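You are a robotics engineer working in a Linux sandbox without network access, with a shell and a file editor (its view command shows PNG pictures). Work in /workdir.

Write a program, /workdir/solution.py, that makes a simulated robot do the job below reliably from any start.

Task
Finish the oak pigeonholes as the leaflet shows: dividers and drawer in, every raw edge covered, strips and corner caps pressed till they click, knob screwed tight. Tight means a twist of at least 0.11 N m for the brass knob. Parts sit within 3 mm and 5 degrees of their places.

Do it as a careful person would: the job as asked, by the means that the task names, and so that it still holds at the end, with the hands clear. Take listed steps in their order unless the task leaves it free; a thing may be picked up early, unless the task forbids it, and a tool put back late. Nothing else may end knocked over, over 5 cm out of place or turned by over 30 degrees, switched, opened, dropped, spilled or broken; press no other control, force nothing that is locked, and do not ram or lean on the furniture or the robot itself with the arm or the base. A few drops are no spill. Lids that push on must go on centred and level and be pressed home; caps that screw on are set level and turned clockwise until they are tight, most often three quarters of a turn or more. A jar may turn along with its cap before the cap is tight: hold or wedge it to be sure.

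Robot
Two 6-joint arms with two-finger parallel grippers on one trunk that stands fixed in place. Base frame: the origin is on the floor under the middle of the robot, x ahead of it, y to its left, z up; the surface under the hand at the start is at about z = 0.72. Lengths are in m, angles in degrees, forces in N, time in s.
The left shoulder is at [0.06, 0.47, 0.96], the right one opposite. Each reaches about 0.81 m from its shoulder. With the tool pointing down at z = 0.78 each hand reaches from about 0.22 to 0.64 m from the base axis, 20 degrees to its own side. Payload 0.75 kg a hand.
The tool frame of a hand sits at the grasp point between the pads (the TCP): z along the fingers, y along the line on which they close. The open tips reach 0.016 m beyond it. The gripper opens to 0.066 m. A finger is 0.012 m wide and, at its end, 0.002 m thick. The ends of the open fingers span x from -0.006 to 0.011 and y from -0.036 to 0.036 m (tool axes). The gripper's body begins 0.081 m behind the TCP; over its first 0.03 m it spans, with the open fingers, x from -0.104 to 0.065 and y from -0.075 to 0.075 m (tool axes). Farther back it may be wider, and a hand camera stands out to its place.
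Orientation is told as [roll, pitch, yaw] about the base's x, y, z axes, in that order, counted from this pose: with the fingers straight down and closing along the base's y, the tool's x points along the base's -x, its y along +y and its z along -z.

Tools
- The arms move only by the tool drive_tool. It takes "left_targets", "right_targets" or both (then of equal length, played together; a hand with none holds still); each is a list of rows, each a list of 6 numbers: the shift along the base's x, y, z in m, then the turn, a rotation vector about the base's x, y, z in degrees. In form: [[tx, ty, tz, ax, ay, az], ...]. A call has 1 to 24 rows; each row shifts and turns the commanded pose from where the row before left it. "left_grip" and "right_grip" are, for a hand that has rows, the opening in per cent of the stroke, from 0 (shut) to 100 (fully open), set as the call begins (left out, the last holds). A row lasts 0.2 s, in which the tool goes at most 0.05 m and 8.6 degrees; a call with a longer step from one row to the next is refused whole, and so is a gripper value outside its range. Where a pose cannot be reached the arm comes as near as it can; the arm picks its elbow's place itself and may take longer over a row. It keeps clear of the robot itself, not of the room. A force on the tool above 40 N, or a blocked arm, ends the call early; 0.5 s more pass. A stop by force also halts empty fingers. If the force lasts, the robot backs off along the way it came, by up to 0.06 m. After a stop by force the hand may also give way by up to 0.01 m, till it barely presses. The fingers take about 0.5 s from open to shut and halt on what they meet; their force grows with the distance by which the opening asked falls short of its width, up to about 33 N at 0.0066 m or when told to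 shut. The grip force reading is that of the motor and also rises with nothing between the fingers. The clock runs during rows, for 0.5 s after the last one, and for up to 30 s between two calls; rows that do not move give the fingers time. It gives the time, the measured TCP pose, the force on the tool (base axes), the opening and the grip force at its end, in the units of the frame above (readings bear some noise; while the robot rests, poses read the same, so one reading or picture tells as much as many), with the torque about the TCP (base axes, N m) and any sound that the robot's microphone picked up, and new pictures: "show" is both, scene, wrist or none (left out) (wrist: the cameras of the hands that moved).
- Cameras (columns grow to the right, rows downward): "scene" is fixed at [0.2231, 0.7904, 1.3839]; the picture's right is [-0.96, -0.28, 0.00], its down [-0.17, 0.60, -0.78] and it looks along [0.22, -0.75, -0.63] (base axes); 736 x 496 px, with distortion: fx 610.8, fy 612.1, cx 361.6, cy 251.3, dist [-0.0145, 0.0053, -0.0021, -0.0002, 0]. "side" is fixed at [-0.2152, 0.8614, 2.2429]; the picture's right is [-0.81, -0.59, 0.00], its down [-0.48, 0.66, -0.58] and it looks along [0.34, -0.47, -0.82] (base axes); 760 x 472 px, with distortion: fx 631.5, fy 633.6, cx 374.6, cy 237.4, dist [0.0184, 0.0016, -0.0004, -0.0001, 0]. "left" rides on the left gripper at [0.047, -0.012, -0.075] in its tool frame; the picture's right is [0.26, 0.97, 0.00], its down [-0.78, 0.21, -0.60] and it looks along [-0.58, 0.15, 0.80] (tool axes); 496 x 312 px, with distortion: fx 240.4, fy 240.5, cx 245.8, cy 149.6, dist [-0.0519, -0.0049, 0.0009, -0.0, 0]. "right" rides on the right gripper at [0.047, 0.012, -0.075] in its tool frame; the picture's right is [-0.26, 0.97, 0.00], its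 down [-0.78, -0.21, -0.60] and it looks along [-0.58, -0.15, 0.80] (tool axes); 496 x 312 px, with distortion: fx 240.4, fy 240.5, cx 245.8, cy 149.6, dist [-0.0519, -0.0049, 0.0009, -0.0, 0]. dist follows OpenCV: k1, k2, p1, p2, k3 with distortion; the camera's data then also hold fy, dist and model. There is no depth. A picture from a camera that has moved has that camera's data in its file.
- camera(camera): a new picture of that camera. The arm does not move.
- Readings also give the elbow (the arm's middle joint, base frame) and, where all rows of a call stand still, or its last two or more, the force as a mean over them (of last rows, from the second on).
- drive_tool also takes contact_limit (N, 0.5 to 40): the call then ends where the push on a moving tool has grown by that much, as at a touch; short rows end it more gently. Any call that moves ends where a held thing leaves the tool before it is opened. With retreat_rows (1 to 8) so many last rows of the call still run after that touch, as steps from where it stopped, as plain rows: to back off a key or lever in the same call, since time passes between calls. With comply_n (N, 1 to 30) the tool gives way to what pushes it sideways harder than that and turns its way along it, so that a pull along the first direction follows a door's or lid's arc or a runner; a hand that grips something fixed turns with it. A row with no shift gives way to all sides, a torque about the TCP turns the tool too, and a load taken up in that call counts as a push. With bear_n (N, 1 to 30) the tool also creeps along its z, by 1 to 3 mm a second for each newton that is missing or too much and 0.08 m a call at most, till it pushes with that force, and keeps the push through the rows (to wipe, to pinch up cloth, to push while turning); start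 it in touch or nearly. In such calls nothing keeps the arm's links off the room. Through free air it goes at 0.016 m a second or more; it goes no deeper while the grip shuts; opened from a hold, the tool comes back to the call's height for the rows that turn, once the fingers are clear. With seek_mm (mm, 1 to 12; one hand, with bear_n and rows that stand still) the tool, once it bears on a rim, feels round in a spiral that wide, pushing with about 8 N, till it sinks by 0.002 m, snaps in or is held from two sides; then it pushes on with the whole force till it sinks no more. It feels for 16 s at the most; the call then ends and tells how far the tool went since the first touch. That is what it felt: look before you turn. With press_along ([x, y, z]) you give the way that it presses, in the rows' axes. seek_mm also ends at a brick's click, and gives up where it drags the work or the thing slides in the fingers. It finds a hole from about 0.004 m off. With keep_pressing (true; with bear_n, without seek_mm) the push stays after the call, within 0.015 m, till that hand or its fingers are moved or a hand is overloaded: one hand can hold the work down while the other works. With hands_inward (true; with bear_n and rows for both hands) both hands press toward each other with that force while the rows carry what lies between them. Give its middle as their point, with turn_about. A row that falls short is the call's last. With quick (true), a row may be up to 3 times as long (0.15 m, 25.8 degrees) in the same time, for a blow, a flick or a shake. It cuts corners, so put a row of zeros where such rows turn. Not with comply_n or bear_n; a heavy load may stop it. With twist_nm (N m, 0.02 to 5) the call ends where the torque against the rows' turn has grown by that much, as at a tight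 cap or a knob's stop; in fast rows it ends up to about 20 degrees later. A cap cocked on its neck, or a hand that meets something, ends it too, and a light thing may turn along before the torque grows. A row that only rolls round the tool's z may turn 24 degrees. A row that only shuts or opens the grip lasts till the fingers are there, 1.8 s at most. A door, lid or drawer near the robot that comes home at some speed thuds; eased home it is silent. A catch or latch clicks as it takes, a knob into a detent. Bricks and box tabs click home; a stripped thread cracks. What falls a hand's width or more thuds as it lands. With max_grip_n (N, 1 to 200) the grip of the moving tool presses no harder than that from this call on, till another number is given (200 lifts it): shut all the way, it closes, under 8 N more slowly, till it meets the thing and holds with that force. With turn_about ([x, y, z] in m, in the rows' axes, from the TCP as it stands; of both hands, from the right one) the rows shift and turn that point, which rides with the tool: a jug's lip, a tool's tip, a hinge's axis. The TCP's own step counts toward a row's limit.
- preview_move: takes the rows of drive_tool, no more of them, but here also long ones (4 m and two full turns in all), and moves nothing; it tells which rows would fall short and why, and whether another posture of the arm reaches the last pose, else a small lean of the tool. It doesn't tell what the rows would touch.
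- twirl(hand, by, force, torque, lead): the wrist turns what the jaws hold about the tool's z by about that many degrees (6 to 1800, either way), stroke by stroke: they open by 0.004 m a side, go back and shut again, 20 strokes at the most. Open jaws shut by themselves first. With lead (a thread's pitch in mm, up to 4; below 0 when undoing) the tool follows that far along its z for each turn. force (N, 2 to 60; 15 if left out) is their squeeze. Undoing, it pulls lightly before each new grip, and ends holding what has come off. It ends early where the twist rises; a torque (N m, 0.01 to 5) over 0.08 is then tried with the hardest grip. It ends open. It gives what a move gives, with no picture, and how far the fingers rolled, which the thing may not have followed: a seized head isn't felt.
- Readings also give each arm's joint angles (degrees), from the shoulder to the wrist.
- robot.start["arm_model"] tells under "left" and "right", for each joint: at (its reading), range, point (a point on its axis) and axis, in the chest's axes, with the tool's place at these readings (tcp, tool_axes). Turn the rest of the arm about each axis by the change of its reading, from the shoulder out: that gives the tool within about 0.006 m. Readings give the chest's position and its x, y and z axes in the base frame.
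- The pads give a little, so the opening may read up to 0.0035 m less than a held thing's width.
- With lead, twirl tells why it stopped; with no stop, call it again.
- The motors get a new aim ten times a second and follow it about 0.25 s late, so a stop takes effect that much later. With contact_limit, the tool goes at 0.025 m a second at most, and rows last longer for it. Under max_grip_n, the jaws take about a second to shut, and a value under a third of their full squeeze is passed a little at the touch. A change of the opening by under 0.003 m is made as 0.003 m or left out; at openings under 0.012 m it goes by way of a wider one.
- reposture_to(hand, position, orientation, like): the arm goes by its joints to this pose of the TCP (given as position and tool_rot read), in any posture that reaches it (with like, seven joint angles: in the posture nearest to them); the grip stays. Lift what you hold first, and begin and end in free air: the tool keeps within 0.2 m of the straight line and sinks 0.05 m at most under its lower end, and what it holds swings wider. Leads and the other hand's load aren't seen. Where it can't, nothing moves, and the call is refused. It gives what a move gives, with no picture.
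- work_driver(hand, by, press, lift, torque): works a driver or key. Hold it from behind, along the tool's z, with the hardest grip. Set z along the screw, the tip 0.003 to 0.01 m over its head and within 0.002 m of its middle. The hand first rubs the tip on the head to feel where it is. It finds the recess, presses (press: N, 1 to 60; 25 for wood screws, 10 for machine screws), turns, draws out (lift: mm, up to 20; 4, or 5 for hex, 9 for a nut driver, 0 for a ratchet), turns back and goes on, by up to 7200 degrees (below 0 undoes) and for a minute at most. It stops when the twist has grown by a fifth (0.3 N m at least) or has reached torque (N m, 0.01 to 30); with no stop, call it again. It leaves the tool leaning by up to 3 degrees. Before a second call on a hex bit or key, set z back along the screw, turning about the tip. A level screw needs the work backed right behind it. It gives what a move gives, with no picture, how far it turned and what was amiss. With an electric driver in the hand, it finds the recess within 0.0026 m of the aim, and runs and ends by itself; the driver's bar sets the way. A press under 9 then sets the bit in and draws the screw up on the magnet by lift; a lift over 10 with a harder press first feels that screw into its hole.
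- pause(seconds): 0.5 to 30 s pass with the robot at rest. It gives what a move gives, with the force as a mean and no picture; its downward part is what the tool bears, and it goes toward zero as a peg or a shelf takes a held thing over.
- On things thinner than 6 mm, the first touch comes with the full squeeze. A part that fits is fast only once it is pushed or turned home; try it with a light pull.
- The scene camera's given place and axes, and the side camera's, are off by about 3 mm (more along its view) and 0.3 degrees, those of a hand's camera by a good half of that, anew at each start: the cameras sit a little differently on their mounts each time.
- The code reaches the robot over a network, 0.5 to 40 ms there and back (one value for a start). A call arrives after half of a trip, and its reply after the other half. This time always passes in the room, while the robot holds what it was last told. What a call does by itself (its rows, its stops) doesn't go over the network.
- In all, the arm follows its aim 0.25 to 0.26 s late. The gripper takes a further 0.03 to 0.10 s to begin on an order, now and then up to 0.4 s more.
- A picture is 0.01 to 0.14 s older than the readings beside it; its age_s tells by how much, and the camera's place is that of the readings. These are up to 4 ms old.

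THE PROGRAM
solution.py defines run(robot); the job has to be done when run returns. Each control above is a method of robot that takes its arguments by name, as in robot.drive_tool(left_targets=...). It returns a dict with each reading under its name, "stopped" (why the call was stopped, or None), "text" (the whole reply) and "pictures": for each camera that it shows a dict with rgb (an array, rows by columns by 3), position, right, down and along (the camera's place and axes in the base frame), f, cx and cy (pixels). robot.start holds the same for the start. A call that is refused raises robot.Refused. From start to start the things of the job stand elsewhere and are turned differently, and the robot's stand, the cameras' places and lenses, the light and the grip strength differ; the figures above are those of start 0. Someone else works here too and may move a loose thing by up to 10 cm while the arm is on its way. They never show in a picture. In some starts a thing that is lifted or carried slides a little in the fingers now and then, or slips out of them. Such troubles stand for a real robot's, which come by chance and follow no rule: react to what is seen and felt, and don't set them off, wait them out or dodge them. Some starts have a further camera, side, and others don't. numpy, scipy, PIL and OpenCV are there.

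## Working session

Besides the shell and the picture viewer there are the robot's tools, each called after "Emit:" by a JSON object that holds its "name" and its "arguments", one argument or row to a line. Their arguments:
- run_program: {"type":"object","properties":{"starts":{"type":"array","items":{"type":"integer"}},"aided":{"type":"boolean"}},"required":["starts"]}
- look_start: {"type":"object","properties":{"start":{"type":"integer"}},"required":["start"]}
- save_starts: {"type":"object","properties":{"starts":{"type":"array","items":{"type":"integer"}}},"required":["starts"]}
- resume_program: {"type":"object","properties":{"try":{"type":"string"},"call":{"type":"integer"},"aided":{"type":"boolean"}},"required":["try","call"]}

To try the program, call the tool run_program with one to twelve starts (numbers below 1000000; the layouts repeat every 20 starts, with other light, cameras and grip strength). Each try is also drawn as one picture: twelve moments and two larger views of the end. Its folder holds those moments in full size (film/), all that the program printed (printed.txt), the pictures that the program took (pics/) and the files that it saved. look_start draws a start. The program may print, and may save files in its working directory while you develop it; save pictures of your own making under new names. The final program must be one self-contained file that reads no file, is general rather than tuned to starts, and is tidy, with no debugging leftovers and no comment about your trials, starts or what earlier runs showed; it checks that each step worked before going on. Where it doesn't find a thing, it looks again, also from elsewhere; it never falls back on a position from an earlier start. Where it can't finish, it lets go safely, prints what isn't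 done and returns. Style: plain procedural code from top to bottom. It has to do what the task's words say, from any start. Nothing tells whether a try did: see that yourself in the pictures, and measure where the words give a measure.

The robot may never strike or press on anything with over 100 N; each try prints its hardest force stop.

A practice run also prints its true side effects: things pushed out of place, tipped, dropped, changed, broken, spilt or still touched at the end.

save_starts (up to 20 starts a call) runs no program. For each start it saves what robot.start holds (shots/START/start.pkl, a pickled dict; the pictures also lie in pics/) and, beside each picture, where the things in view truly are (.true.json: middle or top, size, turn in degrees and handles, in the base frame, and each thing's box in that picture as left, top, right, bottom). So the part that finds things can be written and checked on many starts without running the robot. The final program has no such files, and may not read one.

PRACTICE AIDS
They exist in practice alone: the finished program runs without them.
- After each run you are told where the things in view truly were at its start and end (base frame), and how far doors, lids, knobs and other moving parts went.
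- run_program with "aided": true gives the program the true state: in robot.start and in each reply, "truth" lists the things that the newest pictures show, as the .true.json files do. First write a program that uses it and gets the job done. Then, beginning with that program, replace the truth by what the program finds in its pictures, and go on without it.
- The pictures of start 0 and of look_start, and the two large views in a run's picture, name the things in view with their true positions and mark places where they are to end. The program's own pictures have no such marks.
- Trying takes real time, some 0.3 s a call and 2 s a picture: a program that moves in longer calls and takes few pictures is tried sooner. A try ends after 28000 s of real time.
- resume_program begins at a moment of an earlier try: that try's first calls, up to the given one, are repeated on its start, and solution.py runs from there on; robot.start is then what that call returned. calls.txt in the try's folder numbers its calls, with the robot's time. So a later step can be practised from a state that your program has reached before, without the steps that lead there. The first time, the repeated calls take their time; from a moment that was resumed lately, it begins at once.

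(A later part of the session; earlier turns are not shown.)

```bash
cd /workdir && cat src/h_job.py
```

```text
# ---------------------------------------------------------------- getting about and looking

TRAVEL_HEIGHT = 135.0
PARKED = {"left": tool_at((-90, 330, 210), 0), "right": tool_at((-90, -330, 210), 0)}
CARCASS_PLAY = spread(0.6, 0.6, 0.1, 0.02, 0.02, 0.15)
IN_NEST = spread(0.4, 0.4, 0.15, 0.2, 0.2, 0.6)
ASTRAY = spread(3, 3, 0.3, 0.2, 0.2, 3)


def travel_pose(cell, arm, T):
    """The pose above T at which the hand and its load pass over everything, drawn in if that is far out."""
    lowest = apply(T, TIP)[2]
    if arm["held"]:
        part = cell["parts"][arm["held"]]
        lowest = min(lowest, apply(T @ arm["grasp"], (0, 0, -part["foot"][2]))[2],
                     apply(T @ arm["grasp"], part["shape"]["points"])[:, 2].min() + 10)
    T = raised(T, max(TRAVEL_HEIGHT - lowest, 0))
    way = to_shoulder(arm, T)
    return pose(*way[:2] * max(1 - 578 / np.linalg.norm(way), 0)) @ T


def ways_to(cell, arm, target):
    """Lists of poses up, across and down to the target: straight, then by detours, then joint by joint."""
    up, over = travel_pose(cell, arm, tool_pose(arm)), travel_pose(cell, arm, target)
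    yield [up, over, target]
    for higher, (gone, turned) in product((0, 70), ((0.8, 0), (0.2, 1))):
        yield [up, raised(shifted(up, gap(over, up) * np.repeat((gone, turned), 3)), higher), over, target]
    swing = np.linspace(joints_for(arm, up, arm["joints"])[0], posture_for(arm, over)[0], 9)[1:-1]
    yield [up, *(travel_pose(cell, arm, tool_pose({**arm, "joints": joints})) for joints in swing), over, target]


def way_to(cell, arm, target):
    """A way to the target on which the wrist neither straightens nor runs out of turn, or None."""
    for way in ways_to(cell, arm, target):
        try:
            joint_path(arm, way, 35, 7)
        except Trouble:
            continue
        return way
    return None


def travel(cell, arm, target, **options):
    """Takes the hand over everything to the target."""
    for _ in range(3):
        way = way_to(cell, arm, target)
        if way is None:
            break
        move(cell, arm, *way, **options)
        if np.linalg.norm(gap(target, tool_pose(arm))[:3]) < 12:
            return
    raise Trouble(f"the {arm['hand']} hand doesn't get to {np.round(target[:3, 3])}")


def is_parked(arm):
    return np.linalg.norm(gap(PARKED[arm["hand"]], tool_pose(arm))[:3]) < 30


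def call_up(cell, hand):
    """Gives one arm, with the other parked out of its way."""
    for other, arm in cell["arms"].items():
        if other != hand and not is_parked(arm):
            travel(cell, arm, PARKED[other])
    cell["arms"][hand]["cov"][BASE, BASE] += CARCASS_PLAY
    return cell["arms"][hand]


def look(cell, arm, at_carcass=False):
    """Takes a picture and corrects the hand and its load by it; gives the view, or None if nothing fitted."""
    view, held = picture_from(cell, arm), {one["held"] for one in cell["arms"].values()}
    known = [name for name in cell["bodies"] if name not in cell["loose"] | held]
    good = at_carcass and locate_hand(cell, arm, view, ["carcass"] + cell["fitted"])
    good = good or locate_hand(cell, arm, view, known)
    if arm["held"]:
        locate_held(cell, arm, view)
    SNAP(cell)
    return view if good else None


def see_part(cell, arm, view, name, prior):
    """Corrects a part's pose from a hand's view: True if it is there, False if not, None if it is out of sight."""
    camera = tool_pose(arm) @ arm["mount"]
    T, fitted, shown = fit_body(cell["bodies"], view, camera, name, cell["bodies"][name][1], prior)
    NOTE("see", name, gap(T, cell["bodies"][name][1]), fitted, shown)
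    if shown < 12:
        return None
    if fitted > 0.45 * shown:
        place_body(cell, name, T)
    # Shadows can spoil a close view, so less is asked of it each time that a search has found the part.
    return fitted > (0.45 if name in cell["loose"] else 0.25) * 0.5 ** cell["searched"].count(name) * shown


# ---------------------------------------------------------------- searching for a part

NEAR, FAR = np.array([-31.0, 0.0, 66.0]), np.array([-95.0, 0.0, 200.0])
BOARD_SPOTS = [(0, -280), (0, 280), (0, -60), (0, 60), (0, -480), (0, 480)]
OUT_OF_SIGHT = pose(z=-500)


def survey(cell, point, sight, spins, tilts):
    """Views of a point from several sides, each with the point at the given place in the tool's frame."""
    arm = call_up(cell, "left" if point[1] > 0 else "right")
    heading = np.degrees(np.arctan2(*-to_shoulder(arm, tool_at(point, 0))[1::-1]))
    for spin in spins:
        for back, tilt, lean in product((1, 1.6), tilts, (0, 15, 30, -15, 45)):
            spot = pose(*point, heading, -lean) @ pose(yaw=spin, pitch=-tilt) @ DOWN @ pose(*-back * sight)
            if (reaches(arm, spot)
                    and all(hand_is_clear(cell["bodies"], raised(spot, z), 66, berth=9) for z in (0, 25, 50))
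                    and way_to(cell, arm, spot)):
                travel(cell, arm, spot, grip=66)
                view = look(cell, arm)
                if view:
                    yield view, tool_pose(arm) @ arm["mount"]
                break


def search_standing(cell, part, centre, facing):
    """Looks about a spot for a divider or the drawer, which may have been moved but still stands."""
    name = part["name"]
    for view, camera in survey(cell, (*centre, part["foot"][2]), FAR, (0, -50, 50), (0,)):
        found, most = None, 0
        likely = likely_poses(view, camera, part["shape"], pose(*centre, part["foot"][2]), 130, 5)
        for T in [part["nest"], part["home"], *likely]:
            # These parts look much the same end for end, so they are taken to face the way they did.
            T = T @ pose(yaw=180 * (T[:3, 0] @ facing < 0))
            T, fitted, shown = fit_body(cell["bodies"], view, camera, name, T, ASTRAY)
            NOTE("search", name, to_step(T), fitted, shown)
            if fitted > max(20, 0.55 * shown) and fitted ** 3 / shown ** 2 > most:
                found, most = T, fitted ** 3 / shown ** 2
        if found is not None:
            return found
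    return None


def places_for(cell, part):
    """The slots or holes that a small part fits into."""
    return [other[key] for other in cell["parts"].values() if other["size"] == part["size"] for key in ("nest", "home")]


def search_fallen(cell, part, centre):
    """Looks about a spot for a strip, a cap or the knob, first from afar and then from close by."""
    def clues(*how):
        return [add_clues(view, camera, cell["bodies"], part) for view, camera in survey(cell, *how)]

    for _ in range(2):
        wide = clues((*centre, 40), FAR, (0, -70, 70), (0,))
        if len(wide) < 2:
            return None
        rough, odds = rough_pose(wide, part, centre, 220)
        NOTE("rough", part["name"], to_step(rough), odds, len(wide))
        if odds < 0.5:
            return None
        close = clues(rough[:3, 3], NEAR, (0, -70, -140, 70, 140), (22, 0))
        if part["size"][0] > 100:
            ends = apply(rough, [(side * (part["size"][0] / 2 - 12), 0, 0) for side in (-1, 1)])
            close += clues(ends[ends[:, 0].argmin()], NEAR, (110, 0, -110), (22, 0))
        rough = rough_pose(wide + close, part, rough[:2, 3], 30 + part["size"][0] / 2)[0]
        T = fallen_pose(wide + close, cell["bodies"], part, rough, places_for(cell, part))
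        odds = evidence(close, part, T)
        NOTE("fallen", part["name"], T[:3, 3], Rotation.from_matrix(T[:3, :3]).as_euler("ZYX", degrees=True), odds, len(close))
        if odds is not None and odds > 0.15:
            return T
    return None


def search(cell, name):
    """Finds a part that is missing: near where it was last, else anywhere on the board."""
    part, last = cell["parts"][name], cell["bodies"][name][1]
    cell["loose"].add(name)
    place_body(cell, name, OUT_OF_SIGHT)
    for centre in [last[:2, 3]] + sorted(BOARD_SPOTS, key=lambda spot: np.linalg.norm(spot - last[:2, 3])):
        small = part["kind"] in SMALL
        T = search_fallen(cell, part, centre) if small else search_standing(cell, part, centre, last[:3, 0])
        if T is not None:
            break
    else:
        place_body(cell, name, last)
        raise Trouble(f"the {name} is nowhere to be seen")
    # A strip that has dropped into a slot sits exactly there.
    for place, turn in product(places_for(cell, part) if part["kind"] == "strip" else (), part["turns"]):
        if np.all(np.abs(to_step(inv(place @ pose(yaw=turn)) @ T)) < (2.5, 2.5, 2, 20, 1.5, 1.5)):
            T = place @ pose(yaw=turn)
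            cell["loose"].discard(name)
    place_body(cell, name, T)
    CHECK(cell, "found " + name)


def shows(cell, arm, view, part, least):
    """Whether a hand's view has at least so much evidence of a small part at its pose, or can't see that spot."""
    clues = add_clues(view, tool_pose(arm) @ arm["mount"], without(cell["bodies"], part["name"]), part)
    odds = evidence([clues], part, cell["bodies"][part["name"]][1])
    NOTE("shows", part["name"], odds)
    return odds is None or odds > least


def is_in_place(cell, arm, part):
    """Looks whether a small part that the hand has just left is still there; searches for it if not."""
    name, T = part["name"], cell["bodies"][part["name"]][1]
    view = look(cell, arm, True)
    if not view or shows(cell, arm, view, part, 0.3):
        return True
    search(cell, name)
    off = to_step(inv(T) @ cell["bodies"][name][1])
    return np.linalg.norm(off[:3]) < 3 and cell["bodies"][name][1][2, 2] > 0.96


# ---------------------------------------------------------------- taking a part

GRASP_PLAY = {None: (0.5, 0.3, 0.4, 1.2, 1.0, 0.8), "strip": (0.5, 0.3, 0.4, 1.2, 0.25, 0.8),
              "drawer": (0.5, 0.7, 0.4, 3.0, 1.0, 0.8)}
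PAD_GIVE = 1.2


def still_there(cell, arm, name):
    """Looks whether the part, and the loose things about it, are where they were thought to be."""
    view = look(cell, arm)
    if not view and cell["parts"][name]["kind"] in SMALL:
        return True
    view = view or picture_from(cell, arm)
    for other in [name] + sorted(cell["loose"] - {name, *cell["searched"]}):
        if lies_fallen(cell, other):
            gone = not shows(cell, arm, view, cell["parts"][other], 0.0)
        else:
            gone = see_part(cell, arm, view, other, ASTRAY if other in cell["loose"] else IN_NEST) is False
        if gone:
            search(cell, other)
            cell["searched"].append(other)
            return False
    return True


def grips(arm, plan, tolerance):
    """Whether the shut fingers are as far apart as the part is wide."""
    return abs(arm["width"] + PAD_GIVE - plan["width"]) < tolerance


def hold(cell, arm, part, plan, doubt):
    """Notes how the part sits in the shut fingers, which centre it and turn it square to their faces."""
    name = part["name"]
    off = to_step(pose(*-TIP) @ inv(tool_pose(arm)) @ cell["bodies"][name][1] @ inv(plan["grasp"]) @ pose(*TIP))
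    arm["grasp"] = arm["grasped"] = pose(*TIP) @ from_step(off * (1, 0, 1, 0, 1, 0)) @ pose(*-TIP) @ plan["grasp"]
    arm["held"], arm["play"] = name, doubt ** 2 * spread(*GRASP_PLAY.get(part["kind"], GRASP_PLAY[None]))
    cell["loose"].discard(name)
    cell["searched"].clear()


def take(cell, arm, part, plan):
    """Picks the part up; tells whether that worked."""
    name, fallen = part["name"], lies_fallen(cell, part["name"])

    def above(height):
        T = cell["bodies"][name][1] @ inv(plan["grasp"])
        return pose(*height * np.cross(T[:3, 1], np.cross((0, 0, 1), T[:3, 1]))) @ T

    high = above(plan["depth"] + 35)
    travel(cell, arm, raised(high, max(115 - apply(high, TIP)[2], 0)), grip=plan["opening"])
    for height, stride in ((plan["depth"] + 14, 15), (0, 7)):
        if not still_there(cell, arm, name):
            return False
        move(cell, arm, above(height), stride=stride)
    look(cell, arm)
    if np.linalg.norm(gap(above(0), tool_pose(arm))[:3]) > 1.0:
        move(cell, arm, above(0))
    for deeper in (0.3, 0.8, 1.3, 0.3):
        height = gap(tool_pose(arm), above(0))[2]
        if height > 0.5:
            move(cell, arm, above(-deeper))
        elif height < -2 and part["kind"] in SMALL:
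            # Fingertips that reach below a strip's head would also pinch the panel under it.
            move(cell, arm, above(8), above(0), stride=7)
    if np.linalg.norm(gap(above(0), tool_pose(arm))[:3]) > 6:
        raise Trouble(f"the {arm['hand']} hand doesn't get to the {name}")
    set_grip(cell, arm, 0)
    NOTE("grip", name, arm["width"], "of", plan["width"], gap(tool_pose(arm), above(0)))
    square = grips(arm, plan, 1.0 if fallen else 1.4)
    askew = (fallen and arm["width"] > 2
             and hand_is_clear(without(cell["bodies"], name), tool_pose(arm), arm["width"], 0.2))
    if not (square or askew):
        set_grip(cell, arm, plan["opening"])
        move(cell, arm, above(plan["depth"] + 20), stride=10)
        if part["kind"] in SMALL:
            search(cell, name)
        return False
    hold(cell, arm, part, plan, 2.5 if fallen else 1)
    move(cell, arm, raised(tool_pose(arm), 20), stride=5)
    if not square:
        raise Trouble(f"the {name} sits askew in the fingers")
    return True


def push(cell, part, plan):
    """Pushes a fallen part along with the shut fingertips, and finds it again."""
    arm, start, end = call_up(cell, plan["hand"]), plan["tool"], pose(*plan["shift"]) @ plan["tool"]
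    travel(cell, arm, raised(start, 50), grip=0)
    if not still_there(cell, arm, part["name"]):
        return
    move(cell, arm, raised(start, 20), stride=10)
    look(cell, arm)
    move(cell, arm, start, stride=5)
    move(cell, arm, end, stride=4)
    NOTE("pushed", gap(tool_pose(arm), end), cell["reply"][arm["hand"] + "_force"])
    back = -4 * plan["shift"] / np.linalg.norm(plan["shift"])
    move(cell, arm, raised(pose(*back) @ end, 30), stride=6)
    search(cell, part["name"])


# ---------------------------------------------------------------- handing a part over

MEETING_SPOTS = np.array(list(product((-130, -60), (-90, 0, 90), (210, 250, 290))), float)
STAND_OFF = 70.0
IN_OTHER_HAND = spread(1.2, 1, 1.2, 1, 3, 1)


def meeting_pose(cell, part, giving, taking):
    """A pose of the part in mid-air at which both hands hold it with ease and both cameras see the carcass, or None."""
    poses = np.tile(np.eye(4), (len(MEETING_SPOTS), 1500, 1, 1))
    poses[..., :3, :3], poses[..., :3, 3] = Rotation.random(1500, 0).as_matrix(), MEETING_SPOTS[:, None]
    poses = poses.reshape(-1, 4, 4)
    cost, apart = 99.0 * (poses[:, 2, 3] - np.abs(poses[:, 2, 0]) * part["size"][0] / 2 < TRAVEL_HEIGHT), 0
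    for plan in giving, taking:
        arm, tools = cell["arms"][plan["hand"]], poses @ inv(plan["grasp"])
        wrists, cameras = tools[:, :3, :3] @ WRIST + tools[:, :3, 3], tools @ arm["mount"]
        shoulder = apply(arm["base"], arm["geometry"]["points"][1])
        sight = (0, 0, RIM) - cameras[:, :3, 3]
< truncated lines 327-524 >
... 27) if clicks else (3, 7, 12):
            bear(cell, arm, (spot, (0, 0, -force)), point=TIP_EDGE)
            NOTE("press", force, gap(tool_pose(arm), spot), cell["reply"][arm["hand"] + "_force"])
            height = gap(tool_pose(arm), spot)[2]
            home, beside = (has_clicked(cell), height > 5.5) if clicks else (height < 1.8, False)
            if home or beside:
                break
        bear(cell, arm, (raised(spot, 2), (0, 0, 0)), (raised(spot, 18), (0, 0, 0)), point=TIP_EDGE, stride=6)
        if home or beside:
            return home
    return False


def leave(cell, arm, part, plan):
    """Opens the fingers and lifts the hand off the part."""
    widths = part["size"][1] + np.array([26, 18, OPEN_TO_LEAVE])
    others = without(cell["bodies"], part["name"])
    set_grip(cell, arm, next((width for width in widths if hand_is_clear(others, tool_pose(arm), width)), widths[-1]))
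    arm["held"] = None
    place_body(cell, part["name"], raised(plan["seat"], (part["travel"] - part["loose"]) * (part["kind"] in SMALL)))
    move(cell, arm, raised(tool_pose(arm), plan["depth"] + 14), stride=10)


def stand_down(cell, arm, part, plan):
    """Stands the held part on the board."""
    travel(cell, arm, raised(plan["seat"], 100) @ inv(arm["grasp"]))
    for height, stride in ((25, 15), (5, 6)):
        look(cell, arm)
        move(cell, arm, raised(plan["seat"], height) @ inv(arm["grasp"]), stride=stride)
    bear(cell, arm, (raised(plan["seat"], -1) @ inv(arm["grasp"]), (0, 0, -1)))
    leave(cell, arm, part, plan)
    cell["loose"].add(part["name"])


def seat_held(cell, arm, part, plan):
    """Takes the part that has entered its hole as far down as it is to go; tells whether it may be let go."""
    if part["loose"] > 20:
        if not lower(cell, arm, part, plan, part["loose"], 20):
            if depth_in(cell, part, plan) < STANDS_FROM:
                return False
            if depth_in(cell, part, plan) < part["loose"] - 5:
                raise Trouble(f"the {part['name']} sticks")
        for push in (2, 0) if part["kind"] == "divider" else (0,):
            guide(cell, arm, part, plan, (0, 0, -part["loose"]), (0, 0, -push))
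    elif part["kind"] in CLICKING and plan["final"]:
        return press_held(cell, arm, part, plan) or part["kind"] == "strip"
    elif part["kind"] == "cap":
        guide(cell, arm, part, plan, (0, 0, -4.5), (0, 0, 0))
    return True


def insert(cell, arm, part, plan):
    """Puts the held part into the plan's seat and leaves it there."""
    arm["cov"][BASE, BASE] += CARCASS_PLAY
    travel(cell, arm, travel_pose(cell, arm, entry_tool(arm, part, plan, 0, 0, 20, 1, 1)))
    look(cell, arm, True)
    for shift in SHIFTS:
        if enter(cell, arm, part, plan, shift) and seat_held(cell, arm, part, plan):
            return leave(cell, arm, part, plan)
        guide(cell, arm, part, plan, (0, 0, 15), (0, 0, 0), stride=4)
    raise Trouble(f"the {part['name']} doesn't go in")


def lay_down(cell, arm, part, lie):
    """Lays the held part on clear ground and looks afresh how it lies."""
    look(cell, call_up(cell, arm["hand"]))
    place = plan_lay_down(cell, arm, part, lie)
    NOTE("LAY DOWN", part["name"], to_step(place))
    stand_down(cell, arm, part, {"seat": place, "depth": 14})
    search(cell, part["name"])


def let_go(cell, arm):
    """Frees a hand and lifts it; a part that would fall or tip over is first set down on the board."""
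    part = cell["parts"].get(arm["held"])
    foot = part and apply(cell["bodies"][part["name"]][1], (0, 0, -part["foot"][2]))
    if part and foot[2] > (RIM + 2 if part["kind"] in SMALL else RIM - STANDS_FROM):
        seats = (pose(*STAND[:2, 3], part["foot"][2], yaw) for yaw in (90, -90))
        seat = min(seats, key=lambda T: strain(arm, T @ inv(arm["grasp"])))
        stand_down(cell, call_up(cell, arm["hand"]), part, {"seat": seat, "depth": part["depths"][0]})
    arm["held"] = None
    if arm["width"] > 1 and cell["reply"][arm["hand"] + "_grasp_force"] > 3:
        set_grip(cell, arm, arm["width"] + OPEN_TO_LEAVE)
    if not is_parked(arm):
        move(cell, arm, travel_pose(cell, arm, raised(tool_pose(arm), 45)), stride=15)


def take_home(cell, part, lifting, plan):
    """Lifts a part and puts it where the plan says; a small one that gives trouble is laid down for a new try."""
    arm, lie = call_up(cell, lifting["hand"]), cell["bodies"][part["name"]][1]
    try:
        if not take(cell, arm, part, lifting):
            return None
        if plan:
            if lifting is not plan:
                hand_over(cell, part, lifting, plan)
            cell["clicks before"] = cell["clicks"]
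            on_board = plan["place"] is STAND or plan["place"] is part["nest"]
            (stand_down if on_board else insert)(cell, cell["arms"][plan["hand"]], part, plan)
            return plan
    except Slipped:
        raise
    except Trouble as trouble:
        if part["kind"] not in SMALL:
            raise
        print(f"Trying anew, as {trouble}.")
    holder = next((one for one in cell["arms"].values() if one["held"]), None)
    if holder:
        lay_down(cell, holder, part, lie if holder is arm else plan["seat"])
    else:
        arm["failed"].append(lie @ inv(lifting["grasp"]))
    return None


def carry(cell, part):
    """Takes the part a leg of its way home; gives the plan by which it was put down, or None if it didn't get there."""
    name, T = part["name"], cell["bodies"][part["name"]][1]
    if name == "drawer" and np.linalg.norm(gap(part["home"], T)) < 5:
        return {"final": True, "seat": part["home"], "hand": nearest_hand(cell, T)}
    lifting, plan = plan_legs(cell, part, T)
    pushing = lies_fallen(cell, name) and not is_handy(lifting, plan) and plan_push(cell, part)
    if pushing:
        NOTE("PLAN PUSH", name, pushing["hand"], pushing["shift"], to_step(pushing["tool"]))
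        return push(cell, part, pushing)
    if not lifting:
        raise Trouble(f"no hand can take the {name} to its place")
    NOTE("PLAN", name, lifting["hand"], lifting["cost"], apply(inv(lifting["grasp"]), TIP), lifting["grasp"][2, :3], plan and (plan["hand"], plan["final"]))
    return take_home(cell, part, lifting, plan)


def is_home(cell, part, plan):
    """Makes sure of a part that has just been put down; one that has clicked into a like part's place stays there."""
    if part["kind"] in CLICKING and has_clicked(cell):
        twin = next(other for other in cell["parts"].values() if other["home"] is plan["place"])
        twin["home"], part["home"] = part["home"], twin["home"]
        return True
    if not plan["final"] or part["kind"] == "divider":
        return plan["final"]
    if part["kind"] == "knob":
        return is_in_place(cell, cell["arms"][plan["hand"]], part)
    if not press_home(cell, plan["hand"], part, plan["seat"]):
        raise Trouble(f"the {part['name']} doesn't go down when pressed")
    return True


def fit_part(cell, part):
    """Takes a part home, leg by leg; after a trouble it is let go and looked for afresh."""
    name, at_hand, troubles, lost = part["name"], part["name"], 0, False
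    for _ in range(14):
        try:
            if lost:
                for arm in cell["arms"].values():
                    let_go(cell, arm)
                search(cell, at_hand)
                lost = False
            clearing = part["kind"] != "drawer" and plan_put_back(cell)
            at_hand = "drawer" if clearing else name
            if clearing:
                NOTE("PLAN BACK", clearing["hand"], clearing["cost"], clearing["depth"], clearing["opening"], clearing["grasp"][2, :3])
                take_home(cell, cell["parts"]["drawer"], clearing, clearing)
                continue
            plan = carry(cell, part)
            if plan and is_home(cell, part, plan):
                place_body(cell, name, plan["seat"])
                cell["loose"].discard(name)
                cell["fitted"].append(name)
                return
            CHECK(cell, "staged " + name)
        except Trouble as trouble:
            troubles, lost = troubles + 1, True
            if troubles > 3:
                raise
            print(f"Looking for the {at_hand} afresh, as {trouble}.")
            NOTE("TROUBLE", trouble)
    raise Trouble(f"the {name} doesn't get home")


def nearest_hand(cell, T):
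    return min(cell["arms"], key=lambda hand: np.linalg.norm(to_shoulder(cell["arms"][hand], T @ DOWN)))


def press_popped(cell):
    """Presses the strips and caps once more if a catch was heard to let go again."""
    clicking = [cell["parts"][name] for name in cell["fitted"] if cell["parts"][name]["kind"] in CLICKING]
    for part in reversed(clicking):
        if cell["clicks"] < len(clicking):
            cell["clicks before"] = cell["clicks"]
            press_home(cell, nearest_hand(cell, part["home"]), part, part["home"])
    if cell["clicks"] < len(clicking):
        print("A strip or cap may have come out of its catch.")


# ---------------------------------------------------------------- the knob

STROKE, KNOB_OPENING = 176.0, 38.0
FREE_TURN = 5.75 * 360
TIGHT_READING = 0.25


def roll(cell, arm, angle, pace, sink=0.0, **options):
    """Turns the last joint alone, with the aim lowered by some mm meanwhile; gives the angle turned and the reply."""
    start, before = arm["aim"], arm["joints"][5]
    aims = [raised(start, -sink) @ pose(yaw=yaw) for yaw in np.linspace(0, angle, int(np.ceil(abs(angle) / pace)) + 1)]
    reply = send(cell, arm, aims + [start @ pose(yaw=angle)], **options)
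    return abs(arm["joints"][5] - before), reply


def nip_up(cell, arm):
    """Turns the gripped knob degree by degree; gives the twist once it reads as that of a tight knob, else None."""
    twists = []
    for _ in range(30):
        twists.append(roll(cell, arm, 1.0, 1.0)[1][arm["hand"] + "_ft_torque"][2])
        NOTE("nip", arm["joints"][5], twists[-1])
        if twists[-1] > TIGHT_READING or np.sum(np.array(twists) > 0.8 * TIGHT_READING) > 7:
            return max(twists)
    return None


def tighten_knob(cell):
    """Turns the knob clockwise stroke by stroke, slowly near the end of its thread, until tight; gives the twist."""
    home = cell["parts"]["knob"]["home"]

    def tool(yaw, height):
        return pose(*home[:2, 3], RIM + STRIP_HEAD + height, yaw) @ DOWN @ pose(z=-TIP[2])

    arm = call_up(cell, nearest_hand(cell, home))
    ahead = np.degrees(np.arctan2(*-to_shoulder(arm, tool(0, 0))[1::-1]))
    travel(cell, arm, tool(ahead, 45), grip=KNOB_OPENING + 8)
    look(cell, arm, True)
    move(cell, arm, tool(ahead + STROKE / 2, 45))
    total, final_twist = 0.0, None
    for _ in range(26):
        start = tool(ahead + STROKE / 2, max(12 - total / 600, 8.5))
        look(cell, arm, True)
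        for _ in range(3):
            if np.any(np.abs(gap(start, tool_pose(arm))[:3]) > (1.3, 1.3, 3)):
                move(cell, arm, start, stride=8)
        set_grip(cell, arm, 0)
        NOTE("knob gripped", total, arm["width"], gap(tool_pose(arm), start), cell["reply"][arm["hand"] + "_ft_torque"])
        if arm["width"] < 20:
            raise Trouble("the knob is not on the drawer")
        before, free = arm["joints"][5], FREE_TURN - total
        angle, pace, twist = (min(free, STROKE), 8, 0.15) if free > 20 else (STROKE - 30, 2, 0.08)
        turned, reply = roll(cell, arm, angle, pace, 3.0, twist_nm=twist)
        NOTE("knob turned", turned, arm["width"], gap(tool_pose(arm), start), cell["reply"][arm["hand"] + "_ft_torque"], reply["stopped"])
        total += turned
        final_twist = nip_up(cell, arm) if reply["stopped"] else None
        set_grip(cell, arm, KNOB_OPENING)
        if final_twist:
            break
        roll(cell, arm, -abs(arm["joints"][5] - before), 8)
    move(cell, arm, raised(tool_pose(arm), 40), stride=10)
    move(cell, arm, tool(ahead, 45))
    view = look(cell, arm, True)
    if view:
        see_part(cell, arm, view, "knob", spread(0.6, 0.6, 3, 0.5, 0.5, 0.5))
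    if not final_twist or cell["bodies"]["knob"][1][2, 3] > home[2, 3] + 4.5:
        raise Trouble("the knob doesn't screw down tight")
    return final_twist


# ---------------------------------------------------------------- the job

def find_start(cell):
    """Finds the kit with the fixed cameras, then each hand with its own."""
    pictures = {name: picture for name, picture in cell["reply"]["pictures"].items() if name not in cell["arms"]}
    for swing in (0, -30, 25, None):
        kits = (find_kit(cell["bodies"], picture) for picture in pictures.values())
        kit = next((kit for kit in kits if kit is not None), None)
        if kit is not None:
            break
        if swing is None:
            raise Trouble("the kit is nowhere to be seen")
        for arm in cell["arms"].values():
            move(cell, arm, forward(arm["geometry"], np.array([swing, 0, 85, 0, 85, swing]))[0])
        pictures = {name: cell["robot"].camera(camera=name)["pictures"][name] for name in pictures}
    for arm in cell["arms"].values():
        arm["base"] = inv(kit)
        move(cell, arm, PARKED[arm["hand"]])
    for (hand, arm), side in zip(cell["arms"].items(), (1, -1)):
        seen = 0
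        for x, y, yaw in ((-120, 200, -30), (-90, 330, 0), (-130, 260, -15), (-60, 280, -50), (-90, 330, 0)):
            move(cell, arm, tool_at((x, side * y, 200), side * yaw))
            seen += look(cell, arm) is not None
            if seen == 2:
                break
        else:
            raise Trouble(f"the {hand} hand's camera doesn't find the kit")


def run(robot):
    parts = kit_parts()
    cell = {"robot": robot, "reply": robot.start, "arms": {hand: new_arm(robot.start, hand) for hand in PARKED},
            "parts": parts, "bodies": kit_bodies(parts), "fitted": [], "loose": {"drawer"}, "searched": [],
            "clicks": 0, "clicks before": 0}
    for hand, arm in cell["arms"].items():
        calibrate_mount(arm, robot.start["pictures"][hand])
    try:
        find_start(cell)
    except (Trouble, robot.Refused) as trouble:
        print(f"Nothing is done: {trouble}.")
        return
    try:
        for part in parts.values():
            if part["kind"] == "drawer":
                press_popped(cell)
            fit_part(cell, part)
            CHECK(cell, part["name"])
        twist = tighten_knob(cell)
        print(f"All parts are in: {cell['clicks']} strips and caps have clicked, and the knob took {twist:.2f} N m.")
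    except (Trouble, robot.Refused) as trouble:
        missing = [name for name in parts if name not in cell["fitted"]]
        print(f"Stopped: {trouble}. Not done: {', '.join(missing + ['tightening the knob'])}.")
        CHECK(cell, "failed")
    for hand, arm in cell["arms"].items():
        try:
            let_go(cell, arm)
            travel(cell, arm, PARKED[hand])
        except (Trouble, robot.Refused) as trouble:
            print(f"The {hand} hand isn't clear: {trouble}.")
```

```bash
cd /workdir && sed -n 380,530p src/h_job.py
```

```text
        raise Trouble(f"the hands can't meet to turn the {part['name']} over")
    travel(cell, giver, meeting @ inv(giver["grasp"]))
    look(cell, giver)
    offered = cell["bodies"][part["name"]][1] @ inv(taking["grasp"])
    travel(cell, taker, offered @ pose(z=-STAND_OFF), grip=taking["width"] + OPEN_TO_TAKE)
    if not any(close_on_held(cell, giver, taker, taking) for _ in range(2)):
        raise Trouble(f"the {taker['hand']} hand doesn't get hold of the {part['name']}")
    hold(cell, taker, part, taking, 2.5)
    giver["held"] = None
    set_grip(cell, giver, giving["width"] + OPEN_TO_TAKE)
    move(cell, giver, tool_pose(giver) @ pose(z=-STAND_OFF), stride=10)
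    travel(cell, giver, PARKED[giver["hand"]])
    look(cell, taker)


# ---------------------------------------------------------------- putting a part in

SHIFTS = [(0, 0), (-1.2, -0.6), (0.8, 0.8), (-1.5, 0.8), (1, -1.2), (-2.5, -1.5), (0, 0), (-1, 1.5), (-3, 0)]
DETOURS = [(0, 0, 0), (0.4, 1.2, 0), (0.8, 2, 0), (0, -1.2, 0), (0.8, 1.2, 0.4), (0.8, 1.2, -0.4), (1.6, 2.8, 0),
           (-0.8, 0.6, 0), (0, -2.2, 0)]
STANDS_FROM = 25.0


def entry_tool(arm, part, plan, *where):
    return entry_pose(part, plan, *where) @ inv(arm["grasp"])


def guide(cell, arm, part, plan, where, force, **options):
    """Leads the held part toward an entry pose while its foot pushes with a force (toward the corner, and up)."""
    force = (plan["seat"] @ pose(yaw=plan["yaw"]))[:3, :3] @ np.multiply(force, (*plan["lead"], 1))
    foot = apply(arm["grasp"], (apply(inv(arm["grasp"]), TIP)[0], 0, -part["foot"][2]))
    bear(cell, arm, (entry_tool(arm, part, plan, *where), force), point=foot, **options)
    NOTE("guide", np.array(where, float), to_step(inv(entry_pose(part, plan, 0, 0, 0)) @ cell["bodies"][part["name"]][1]), cell["reply"][arm["hand"] + "_force"])


def depth_in(cell, part, plan):
    """How deep the held part's foot is in its hole: a panel's at its higher end, else at the middle."""
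    length, _, depth = part["foot"]
    ends = [(s * length / 2 * (part["kind"] != "strip"), 0, -depth) for s in (-1, 1)]
    ends = apply(cell["bodies"][part["name"]][1], ends)
    return plan["seat"][2, 3] - depth + part["travel"] - ends[:, 2].max()


def off_middle(cell, part, plan):
    """How far the held part's foot lies off the middle of its hole, toward the leading corner, and its skew."""
    foot = pose(z=-part["foot"][2], yaw=plan["yaw"])
    off = to_step(inv(plan["seat"] @ foot) @ cell["bodies"][part["name"]][1] @ foot)
    return np.r_[off[:2] * plan["lead"], off[5]]


def enter(cell, arm, part, plan, shift):
    """Sets a corner of the tilted foot into the hole, slides it into the hole's corner and stands the part up."""
    short = shift - np.array(part["short"])
    move(cell, arm, entry_tool(arm, part, plan, *short, 20, 1, 1), stride=12)
    look(cell, arm, True)
    move(cell, arm, entry_tool(arm, part, plan, *short, 6 + 4 * (part["kind"] == "strip"), 1, 1), stride=5)
    for x, y, z, dip, roll, force in part["entry"]:
        where = short[0] if x is None else x, short[1] if y is None else y, z, dip, roll
        guide(cell, arm, part, plan, where, force, stride=1.5, turn=1.2)
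    if part["kind"] == "strip":
        return rock_in(cell, arm, part, plan)
    NOTE("level", part["name"], depth_in(cell, part, plan))
    if depth_in(cell, part, plan) < part["entered"][0]:
        return False
    lower(cell, arm, part, plan, min(part["loose"], 11), 3)
    look(cell, arm, True)
    NOTE("entered", part["name"], depth_in(cell, part, plan))
    return depth_in(cell, part, plan) > part["entered"][1]


def rock_in(cell, arm, part, plan):
    """Rocks the held strip across its slot, so that it drops in; tells whether the slot holds it from both sides."""
    for _ in range(3):
        play = 0.0
        for side in (1, -1):
            guide(cell, arm, part, plan, (1, 2.3 * side, -part["loose"]), (0.8, 1.2 * side, -3), stride=1.5)
            play += side * off_middle(cell, part, plan)[1]
        NOTE("rocked", part["name"], play, off_middle(cell, part, plan), depth_in(cell, part, plan))
        if abs(off_middle(cell, part, plan)[1]) > 4.5:
            break
        if play < 2.8 and depth_in(cell, part, plan) > 3.2:
            guide(cell, arm, part, plan, (0, 0, -part["loose"]), (0, 0, -2))
            return True
    return False


def lower(cell, arm, part, plan, goal, tries):
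    """Lets the part down its hole to a depth; where it catches, it is eased up, looked at and led a little aside."""
    aside, caught = np.zeros(3), 0
    while caught < tries and depth_in(cell, part, plan) < goal - 1.5:
        depth = depth_in(cell, part, plan)
        if caught and depth > 12:
            guide(cell, arm, part, plan, (0, 0.5, -max(depth - 4, 11)), (0, 0, 1.5))
            arm["cov"][BASE, BASE] += CARCASS_PLAY
            look(cell, arm, True)
            if depth_in(cell, part, plan) < 3:
                return False
            aside = np.array([0, 0.5, 0])
        # A long panel runs truest along the side that leads.
        detour = DETOURS[(caught + (part["size"][0] > 100 and 9 < depth < 20)) % len(DETOURS)]
        detour = np.multiply(detour, min(part["size"][1] / 16, part["loose"] / 12, 1))
        miss = np.clip(off_middle(cell, part, plan) - aside, (-2, -2, -0.5), (2, 2, 0.5))
        aside = detour - 0.5 * miss * (1, 1, part["loose"] > 20)
        aim = min(depth + (6 if depth < 24 or caught else 25), goal + 0.5 + 2 * (goal > 20))
        push = 1 if depth < 9 else 2 * (caught > 2 and depth > 24)
        guide(cell, arm, part, plan, (*aside[:2], -aim, 0, 0, aside[2]), (0, 0, -push), stride=5)
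        caught = caught + 1 if depth_in(cell, part, plan) < depth + 0.4 * (aim - depth) else 0
    return caught < tries


def has_clicked(cell):
    """Whether one more catch has taken than had before the part at hand was put in."""
    return cell["clicks"] > cell["clicks before"]


def press_held(cell, arm, part, plan):
    """Presses the held part harder and harder until it clicks; tells whether it is well down in its hole."""
    for force in (8, 12, 16) if part["kind"] == "cap" else (9, 14, 20):
        if not has_clicked(cell):
            guide(cell, arm, part, plan, (0, 0, -part["travel"]), (0, 0, -force))
    depth = depth_in(cell, part, plan)
    NOTE("pressed", part["name"], has_clicked(cell), off_middle(cell, part, plan), depth)
    guide(cell, arm, part, plan, (0, 0, -max(depth, part["travel"])), (0, 0, -2))
    return has_clicked(cell) or depth > part["travel"] - 2.5


def pressing_pose(arm, point):
    """The tool's pose with the edge of its fingertips on a point, leaning no more than the arm's reach demands."""
    way = -to_shoulder(arm, tool_at(point, 0))
    for lean in range(10, 50, 5):
        T = pose(*point, np.degrees(np.arctan2(way[1], way[0])), -lean) @ DOWN @ pose(*-TIP_EDGE)
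        if np.linalg.norm(to_shoulder(arm, T)) < EASY_REACH:
            break
    return T


def press_home(cell, hand, part, seat):
    """Presses on the part's top with the shut fingers; tells whether it clicked or, if it has no catch, is down."""
    arm, clicks = call_up(cell, hand), part["kind"] in CLICKING
    for along in {"strip": (0, 0.3, -0.3), "cap": (0,), "drawer": (0.15, -0.15)}[part["kind"]]:
        spot = pressing_pose(arm, apply(seat, (along * part["size"][0], 0, 0)))
        travel(cell, arm, raised(spot, 22), grip=0)
        look(cell, arm, True)
        move(cell, arm, raised(spot, 3), stride=6)
        for force in (10, 15, 21, 27) if clicks else (3, 7, 12):
            bear(cell, arm, (spot, (0, 0, -force)), point=TIP_EDGE)
            NOTE("press", force, gap(tool_pose(arm), spot), cell["reply"][arm["hand"] + "_force"])
            height = gap(tool_pose(arm), spot)[2]
            home, beside = (has_clicked(cell), height > 5.5) if clicks else (height < 1.8, False)
            if home or beside:
                break
```

```bash
cd /workdir && grep -n "ENTRY\|SHIFTS" src/*.py && grep -n "STRIP_ENTRY" -B6 -A22 src/b_shapes.py | head -90; ls runs/048_start136; cat runs/048_start132/printed.txt
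```

```text
src/b_shapes.py:129:PANEL_ENTRY = [(None, None, -4, 1, 1, (0, 0, -0.4)), (1.2, None, -4, 1, 1, (0.4, 0, -0.4)),
src/b_shapes.py:132:STRIP_ENTRY = [(None, None, -2, 1, 1, (0, 0, -2)), (None, 1, -3.8, 1, 1, (0, 1, -3)),
src/b_shapes.py:135:CAP_ENTRY = [(None, None, -1.5, 1, 1, (0, 0, -1)), (None, 0.8, -2.5, 0, 1, (0, 0.6, -1.5)),
src/b_shapes.py:137:KNOB_ENTRY = [(None, None, -1.2, 1, 1, (0, 0, -1)), (None, 0.8, -2.2, 0, 1, (0, 0.6, -1.5)),
src/b_shapes.py:141:                "loose": 84, "entered": (3.5, 6.6), "dip": 7, "roll": 20, "short": (2.5, 3), "entry": PANEL_ENTRY},
src/b_shapes.py:143:            "loose": 7, "entered": (2, 4.2), "dip": 0, "roll": 20, "short": (0, 1.4), "entry": CAP_ENTRY},
src/b_shapes.py:145:              "travel": 6, "loose": 5.4, "dip": 9, "roll": 20, "short": (7, 2.2), "entry": STRIP_ENTRY},
src/b_shapes.py:147:               "loose": 62, "entered": (3.5, 6.6), "dip": 7, "roll": 6, "short": (3, 3), "entry": PANEL_ENTRY},
src/b_shapes.py:149:             "loose": 3, "entered": (-0.3, 0.3), "dip": 0, "roll": 18, "short": (0, 1), "entry": KNOB_ENTRY},
src/h_job.py:397:SHIFTS = [(0, 0), (-1.2, -0.6), (0.8, 0.8), (-1.5, 0.8), (1, -1.2), (-2.5, -1.5), (0, 0), (-1, 1.5), (-3, 0)]
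src/h_job.py:580:    for shift in SHIFTS:
126-#   short: how far from the end and from the side of the hole its leading corner comes down
127-#   entry: that corner's way in; each stage is x, y (None: still short), z, the shares of dip and roll, and the push
128-MIDDLING = np.linspace(-0.24, 0.24, 9)
129-PANEL_ENTRY = [(None, None, -4, 1, 1, (0, 0, -0.4)), (1.2, None, -4, 1, 1, (0.4, 0, -0.4)),
130-               (1.2, None, -4, 0, 1, (0.4, 0, -0.5)), (0.8, 0.8, -4, 0, 1, (0, 0.6, -0.5)),
131-               (0, 0.2, -5, 0, 0, (0, 0, -1.3))]
132:STRIP_ENTRY = [(None, None, -2, 1, 1, (0, 0, -2)), (None, 1, -3.8, 1, 1, (0, 1, -3)),
133-               (None, 0.5, -5.6, 1, 0, (0, 0.6, -3)), (None, -1.2, -5.6, 1, 0, (0, -0.8, -3)),
134-               (2, 0.3, -5.6, 0.8, 0, (1.4, 0, -3)), (1.5, 0, -5.4, 0, 0, (1.2, 0, -3))]
135-CAP_ENTRY = [(None, None, -1.5, 1, 1, (0, 0, -1)), (None, 0.8, -2.5, 0, 1, (0, 0.6, -1.5)),
136-             (0, 0.2, -5, 0, 0, (0, 0, -1.3))]
137-KNOB_ENTRY = [(None, None, -1.2, 1, 1, (0, 0, -1)), (None, 0.8, -2.2, 0, 1, (0, 0.6, -1.5)),
138-              (0, 0.2, -2.5, 0, 0, (0, 0, -1.3))]
139-HANDLING = {
140-    "divider": {"depths": (36, 29, 22), "alongs": MIDDLING, "yaws": (0, 180), "turns": (0, 180), "travel": 84,
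141-                "loose": 84, "entered": (3.5, 6.6), "dip": 7, "roll": 20, "short": (2.5, 3), "entry": PANEL_ENTRY},
142-    "cap": {"depths": (7.7,), "alongs": (0,), "yaws": (0, 90, 180, 270), "turns": (0, 90, 180, 270), "travel": 8,
143-            "loose": 7, "entered": (2, 4.2), "dip": 0, "roll": 20, "short": (0, 1.4), "entry": CAP_ENTRY},
144-    "strip": {"depths": (6.4,), "alongs": (0, 0.04, -0.04, 0.08, -0.08), "yaws": (0, 180), "turns": (0, 180),
145:              "travel": 6, "loose": 5.4, "dip": 9, "roll": 20, "short": (7, 2.2), "entry": STRIP_ENTRY},
146-    "drawer": {"depths": (28, 20, 13), "alongs": (0,), "yaws": (0, 180), "turns": (0,), "travel": 92,
147-               "loose": 62, "entered": (3.5, 6.6), "dip": 7, "roll": 6, "short": (3, 3), "entry": PANEL_ENTRY},
148-    "knob": {"depths": (9,), "alongs": (0,), "yaws": range(0, 360, 45), "turns": range(0, 360, 45), "travel": 9,
149-             "loose": 3, "entered": (-0.3, 0.3), "dip": 0, "roll": 18, "short": (0, 1), "entry": KNOB_ENTRY},
150-}
151-CLICKING, SMALL = ("cap", "strip"), ("cap", "strip", "knob")
calls.txt
film
film.png
pics
printed.txt
solution.py
Looking for the left wall strip afresh, as the left wall strip doesn't go down when pressed.
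Stopped: the left wall strip doesn't get home. Not done: left wall strip, right upright strip, left upright strip, right divider strip, left divider strip, middle divider strip, drawer, knob, tightening the knob.
```

View /workdir/runs/048_start136/film.png

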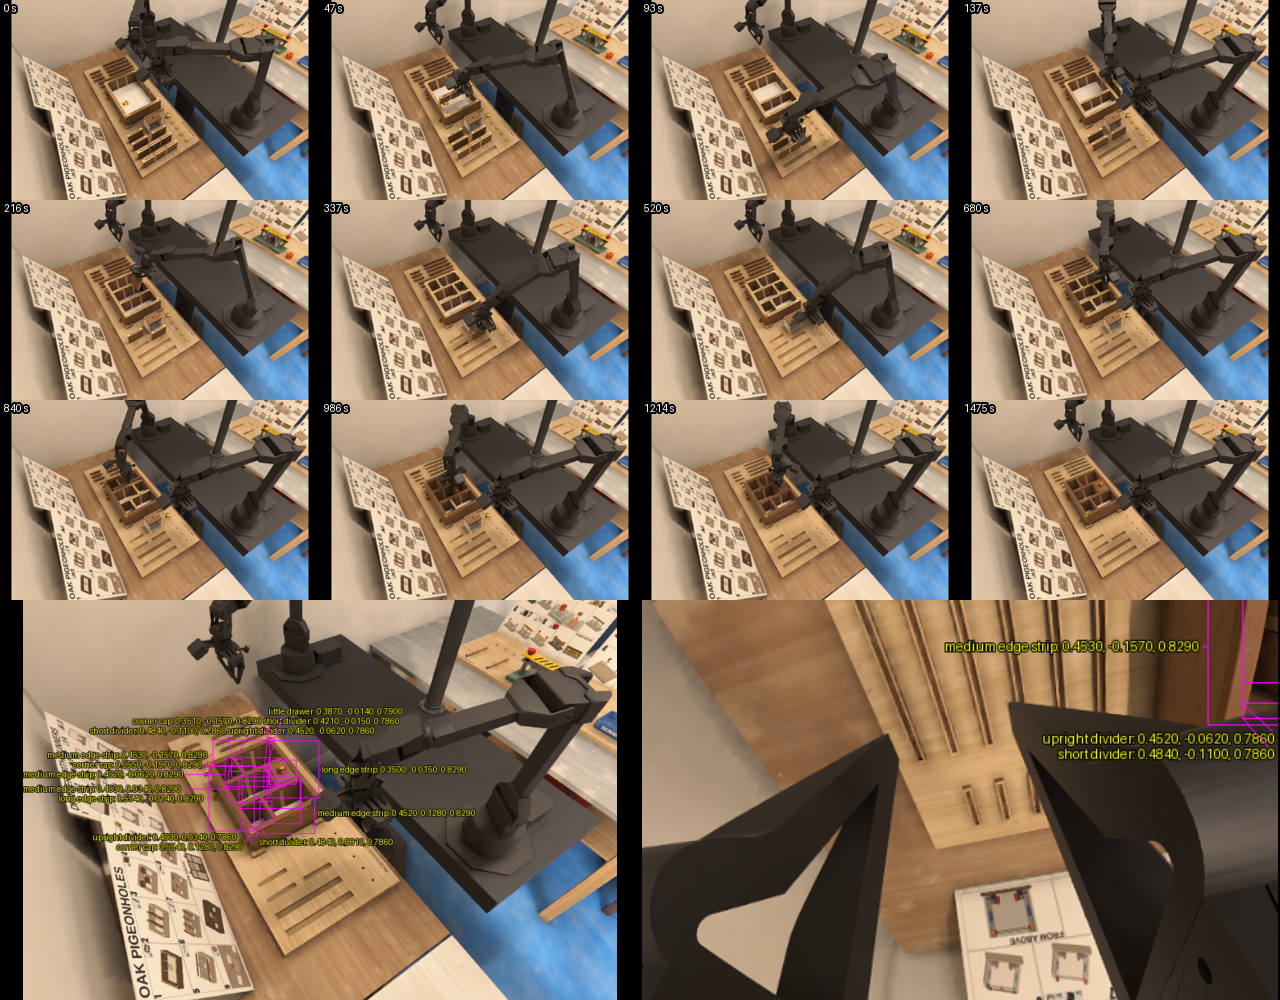

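```bash
cd /workdir && grep -n "def entry_pose" -A22 src/*.py; grep -n "def evidence" -A25 src/*.py; grep -n "def lies_fallen" -A8 src/*.py; cat tmp/j1.py; sed -n 1,80p dev/mk.py
```

```text
src/g_plan.py:86:def entry_pose(part, plan, x, y, z, dip=0.0, roll=0.0, skew=0.0):
src/g_plan.py-87-    """The part's pose with the leading corner of its foot this far from the corner of the hole's mouth.
src/g_plan.py-88-
src/g_plan.py-89-    x and y count toward that corner; dip and roll are shares of the part's full tilt; skew is a turn in degrees.
src/g_plan.py-90-    """
src/g_plan.py-91-    (sx, sy), (length, width, depth) = plan["lead"], part["foot"]
src/g_plan.py-92-    corner = pose(yaw=plan["yaw"]) @ pose(sx * length / 2, sy * width / 2, -depth)
src/g_plan.py-93-    pitch = dip * np.degrees(part["dip"] / part["size"][0])
src/g_plan.py-94-    tilt = pose(sx * x, sy * y, z, 0, sx * pitch, -sy * roll * part["roll"])
src/g_plan.py-95-    return raised(plan["seat"], part["travel"]) @ pose(yaw=skew) @ corner @ tilt @ inv(corner)
src/g_plan.py-96-
src/g_plan.py-97-
src/g_plan.py-98-def room_to_seat(cell, part, plan):
src/g_plan.py-99-    """Whether the arm reaches all poses in which the part is put in, and the hand keeps clear in them."""
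src/g_plan.py-100-    arm, to_tool, others = cell["arms"][plan["hand"]], inv(plan["grasp"]), without(cell["bodies"], part["name"])
src/g_plan.py-101-    tilted = entry_pose(part, plan, 0, 0, part["entry"][0][2], 1, 1) @ to_tool
src/g_plan.py-102-    leave = entry_pose(part, plan, 0, 0, -part["loose"]) @ to_tool
src/g_plan.py-103-    return (all(reaches(arm, T) for T in (leave, raised(leave, part["loose"] + 10), raised(tilted, 25)))
src/g_plan.py-104-            and hand_is_clear(others, leave, plan["width"] + OPEN_TO_LEAVE)
src/g_plan.py-105-            and (part["kind"] not in CLICKING or hand_is_clear(others, raised(tilted, 1.5), plan["width"])))
src/g_plan.py-106-
src/g_plan.py-107-
src/g_plan.py-108-def strain(arm, T):
src/c_xfallen.py:165:def evidence(views, part, T):
src/c_xfallen.py-166-    """The mean odds over the part's outline at this pose, or None if it is out of sight."""
src/c_xfallen.py-167-    area, odds, _ = cover(patches(views, part, T @ HEAD, 4000), part, T)
src/c_xfallen.py-168-    return odds / area if area > 100 else None
src/c_xfallen.py-169-
src/g_plan.py:17:def lies_fallen(cell, name):
src/g_plan.py-18-    return name in cell["loose"] and cell["parts"][name]["kind"] in SMALL
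src/g_plan.py-19-
src/g_plan.py-20-
src/g_plan.py-21-def raised(T, height):
src/g_plan.py-22-    return pose(z=height) @ T
src/g_plan.py-23-
src/g_plan.py-24-
src/g_plan.py-25-def to_shoulder(arm, T):
job=run
def run(robot):
    job(Proxy(robot))
import sys,glob
src=''.join(open(f).read() for f in sorted(glob.glob('/workdir/src/*.py')))
src=src.replace('COUNT(length)','int(length / 1.5) + 1')
open('/workdir/solution.py','w').write(src+'\n\n'+open('/workdir/dev/harness.py').read()+'\n\n'+open(sys.argv[1]).read())
```

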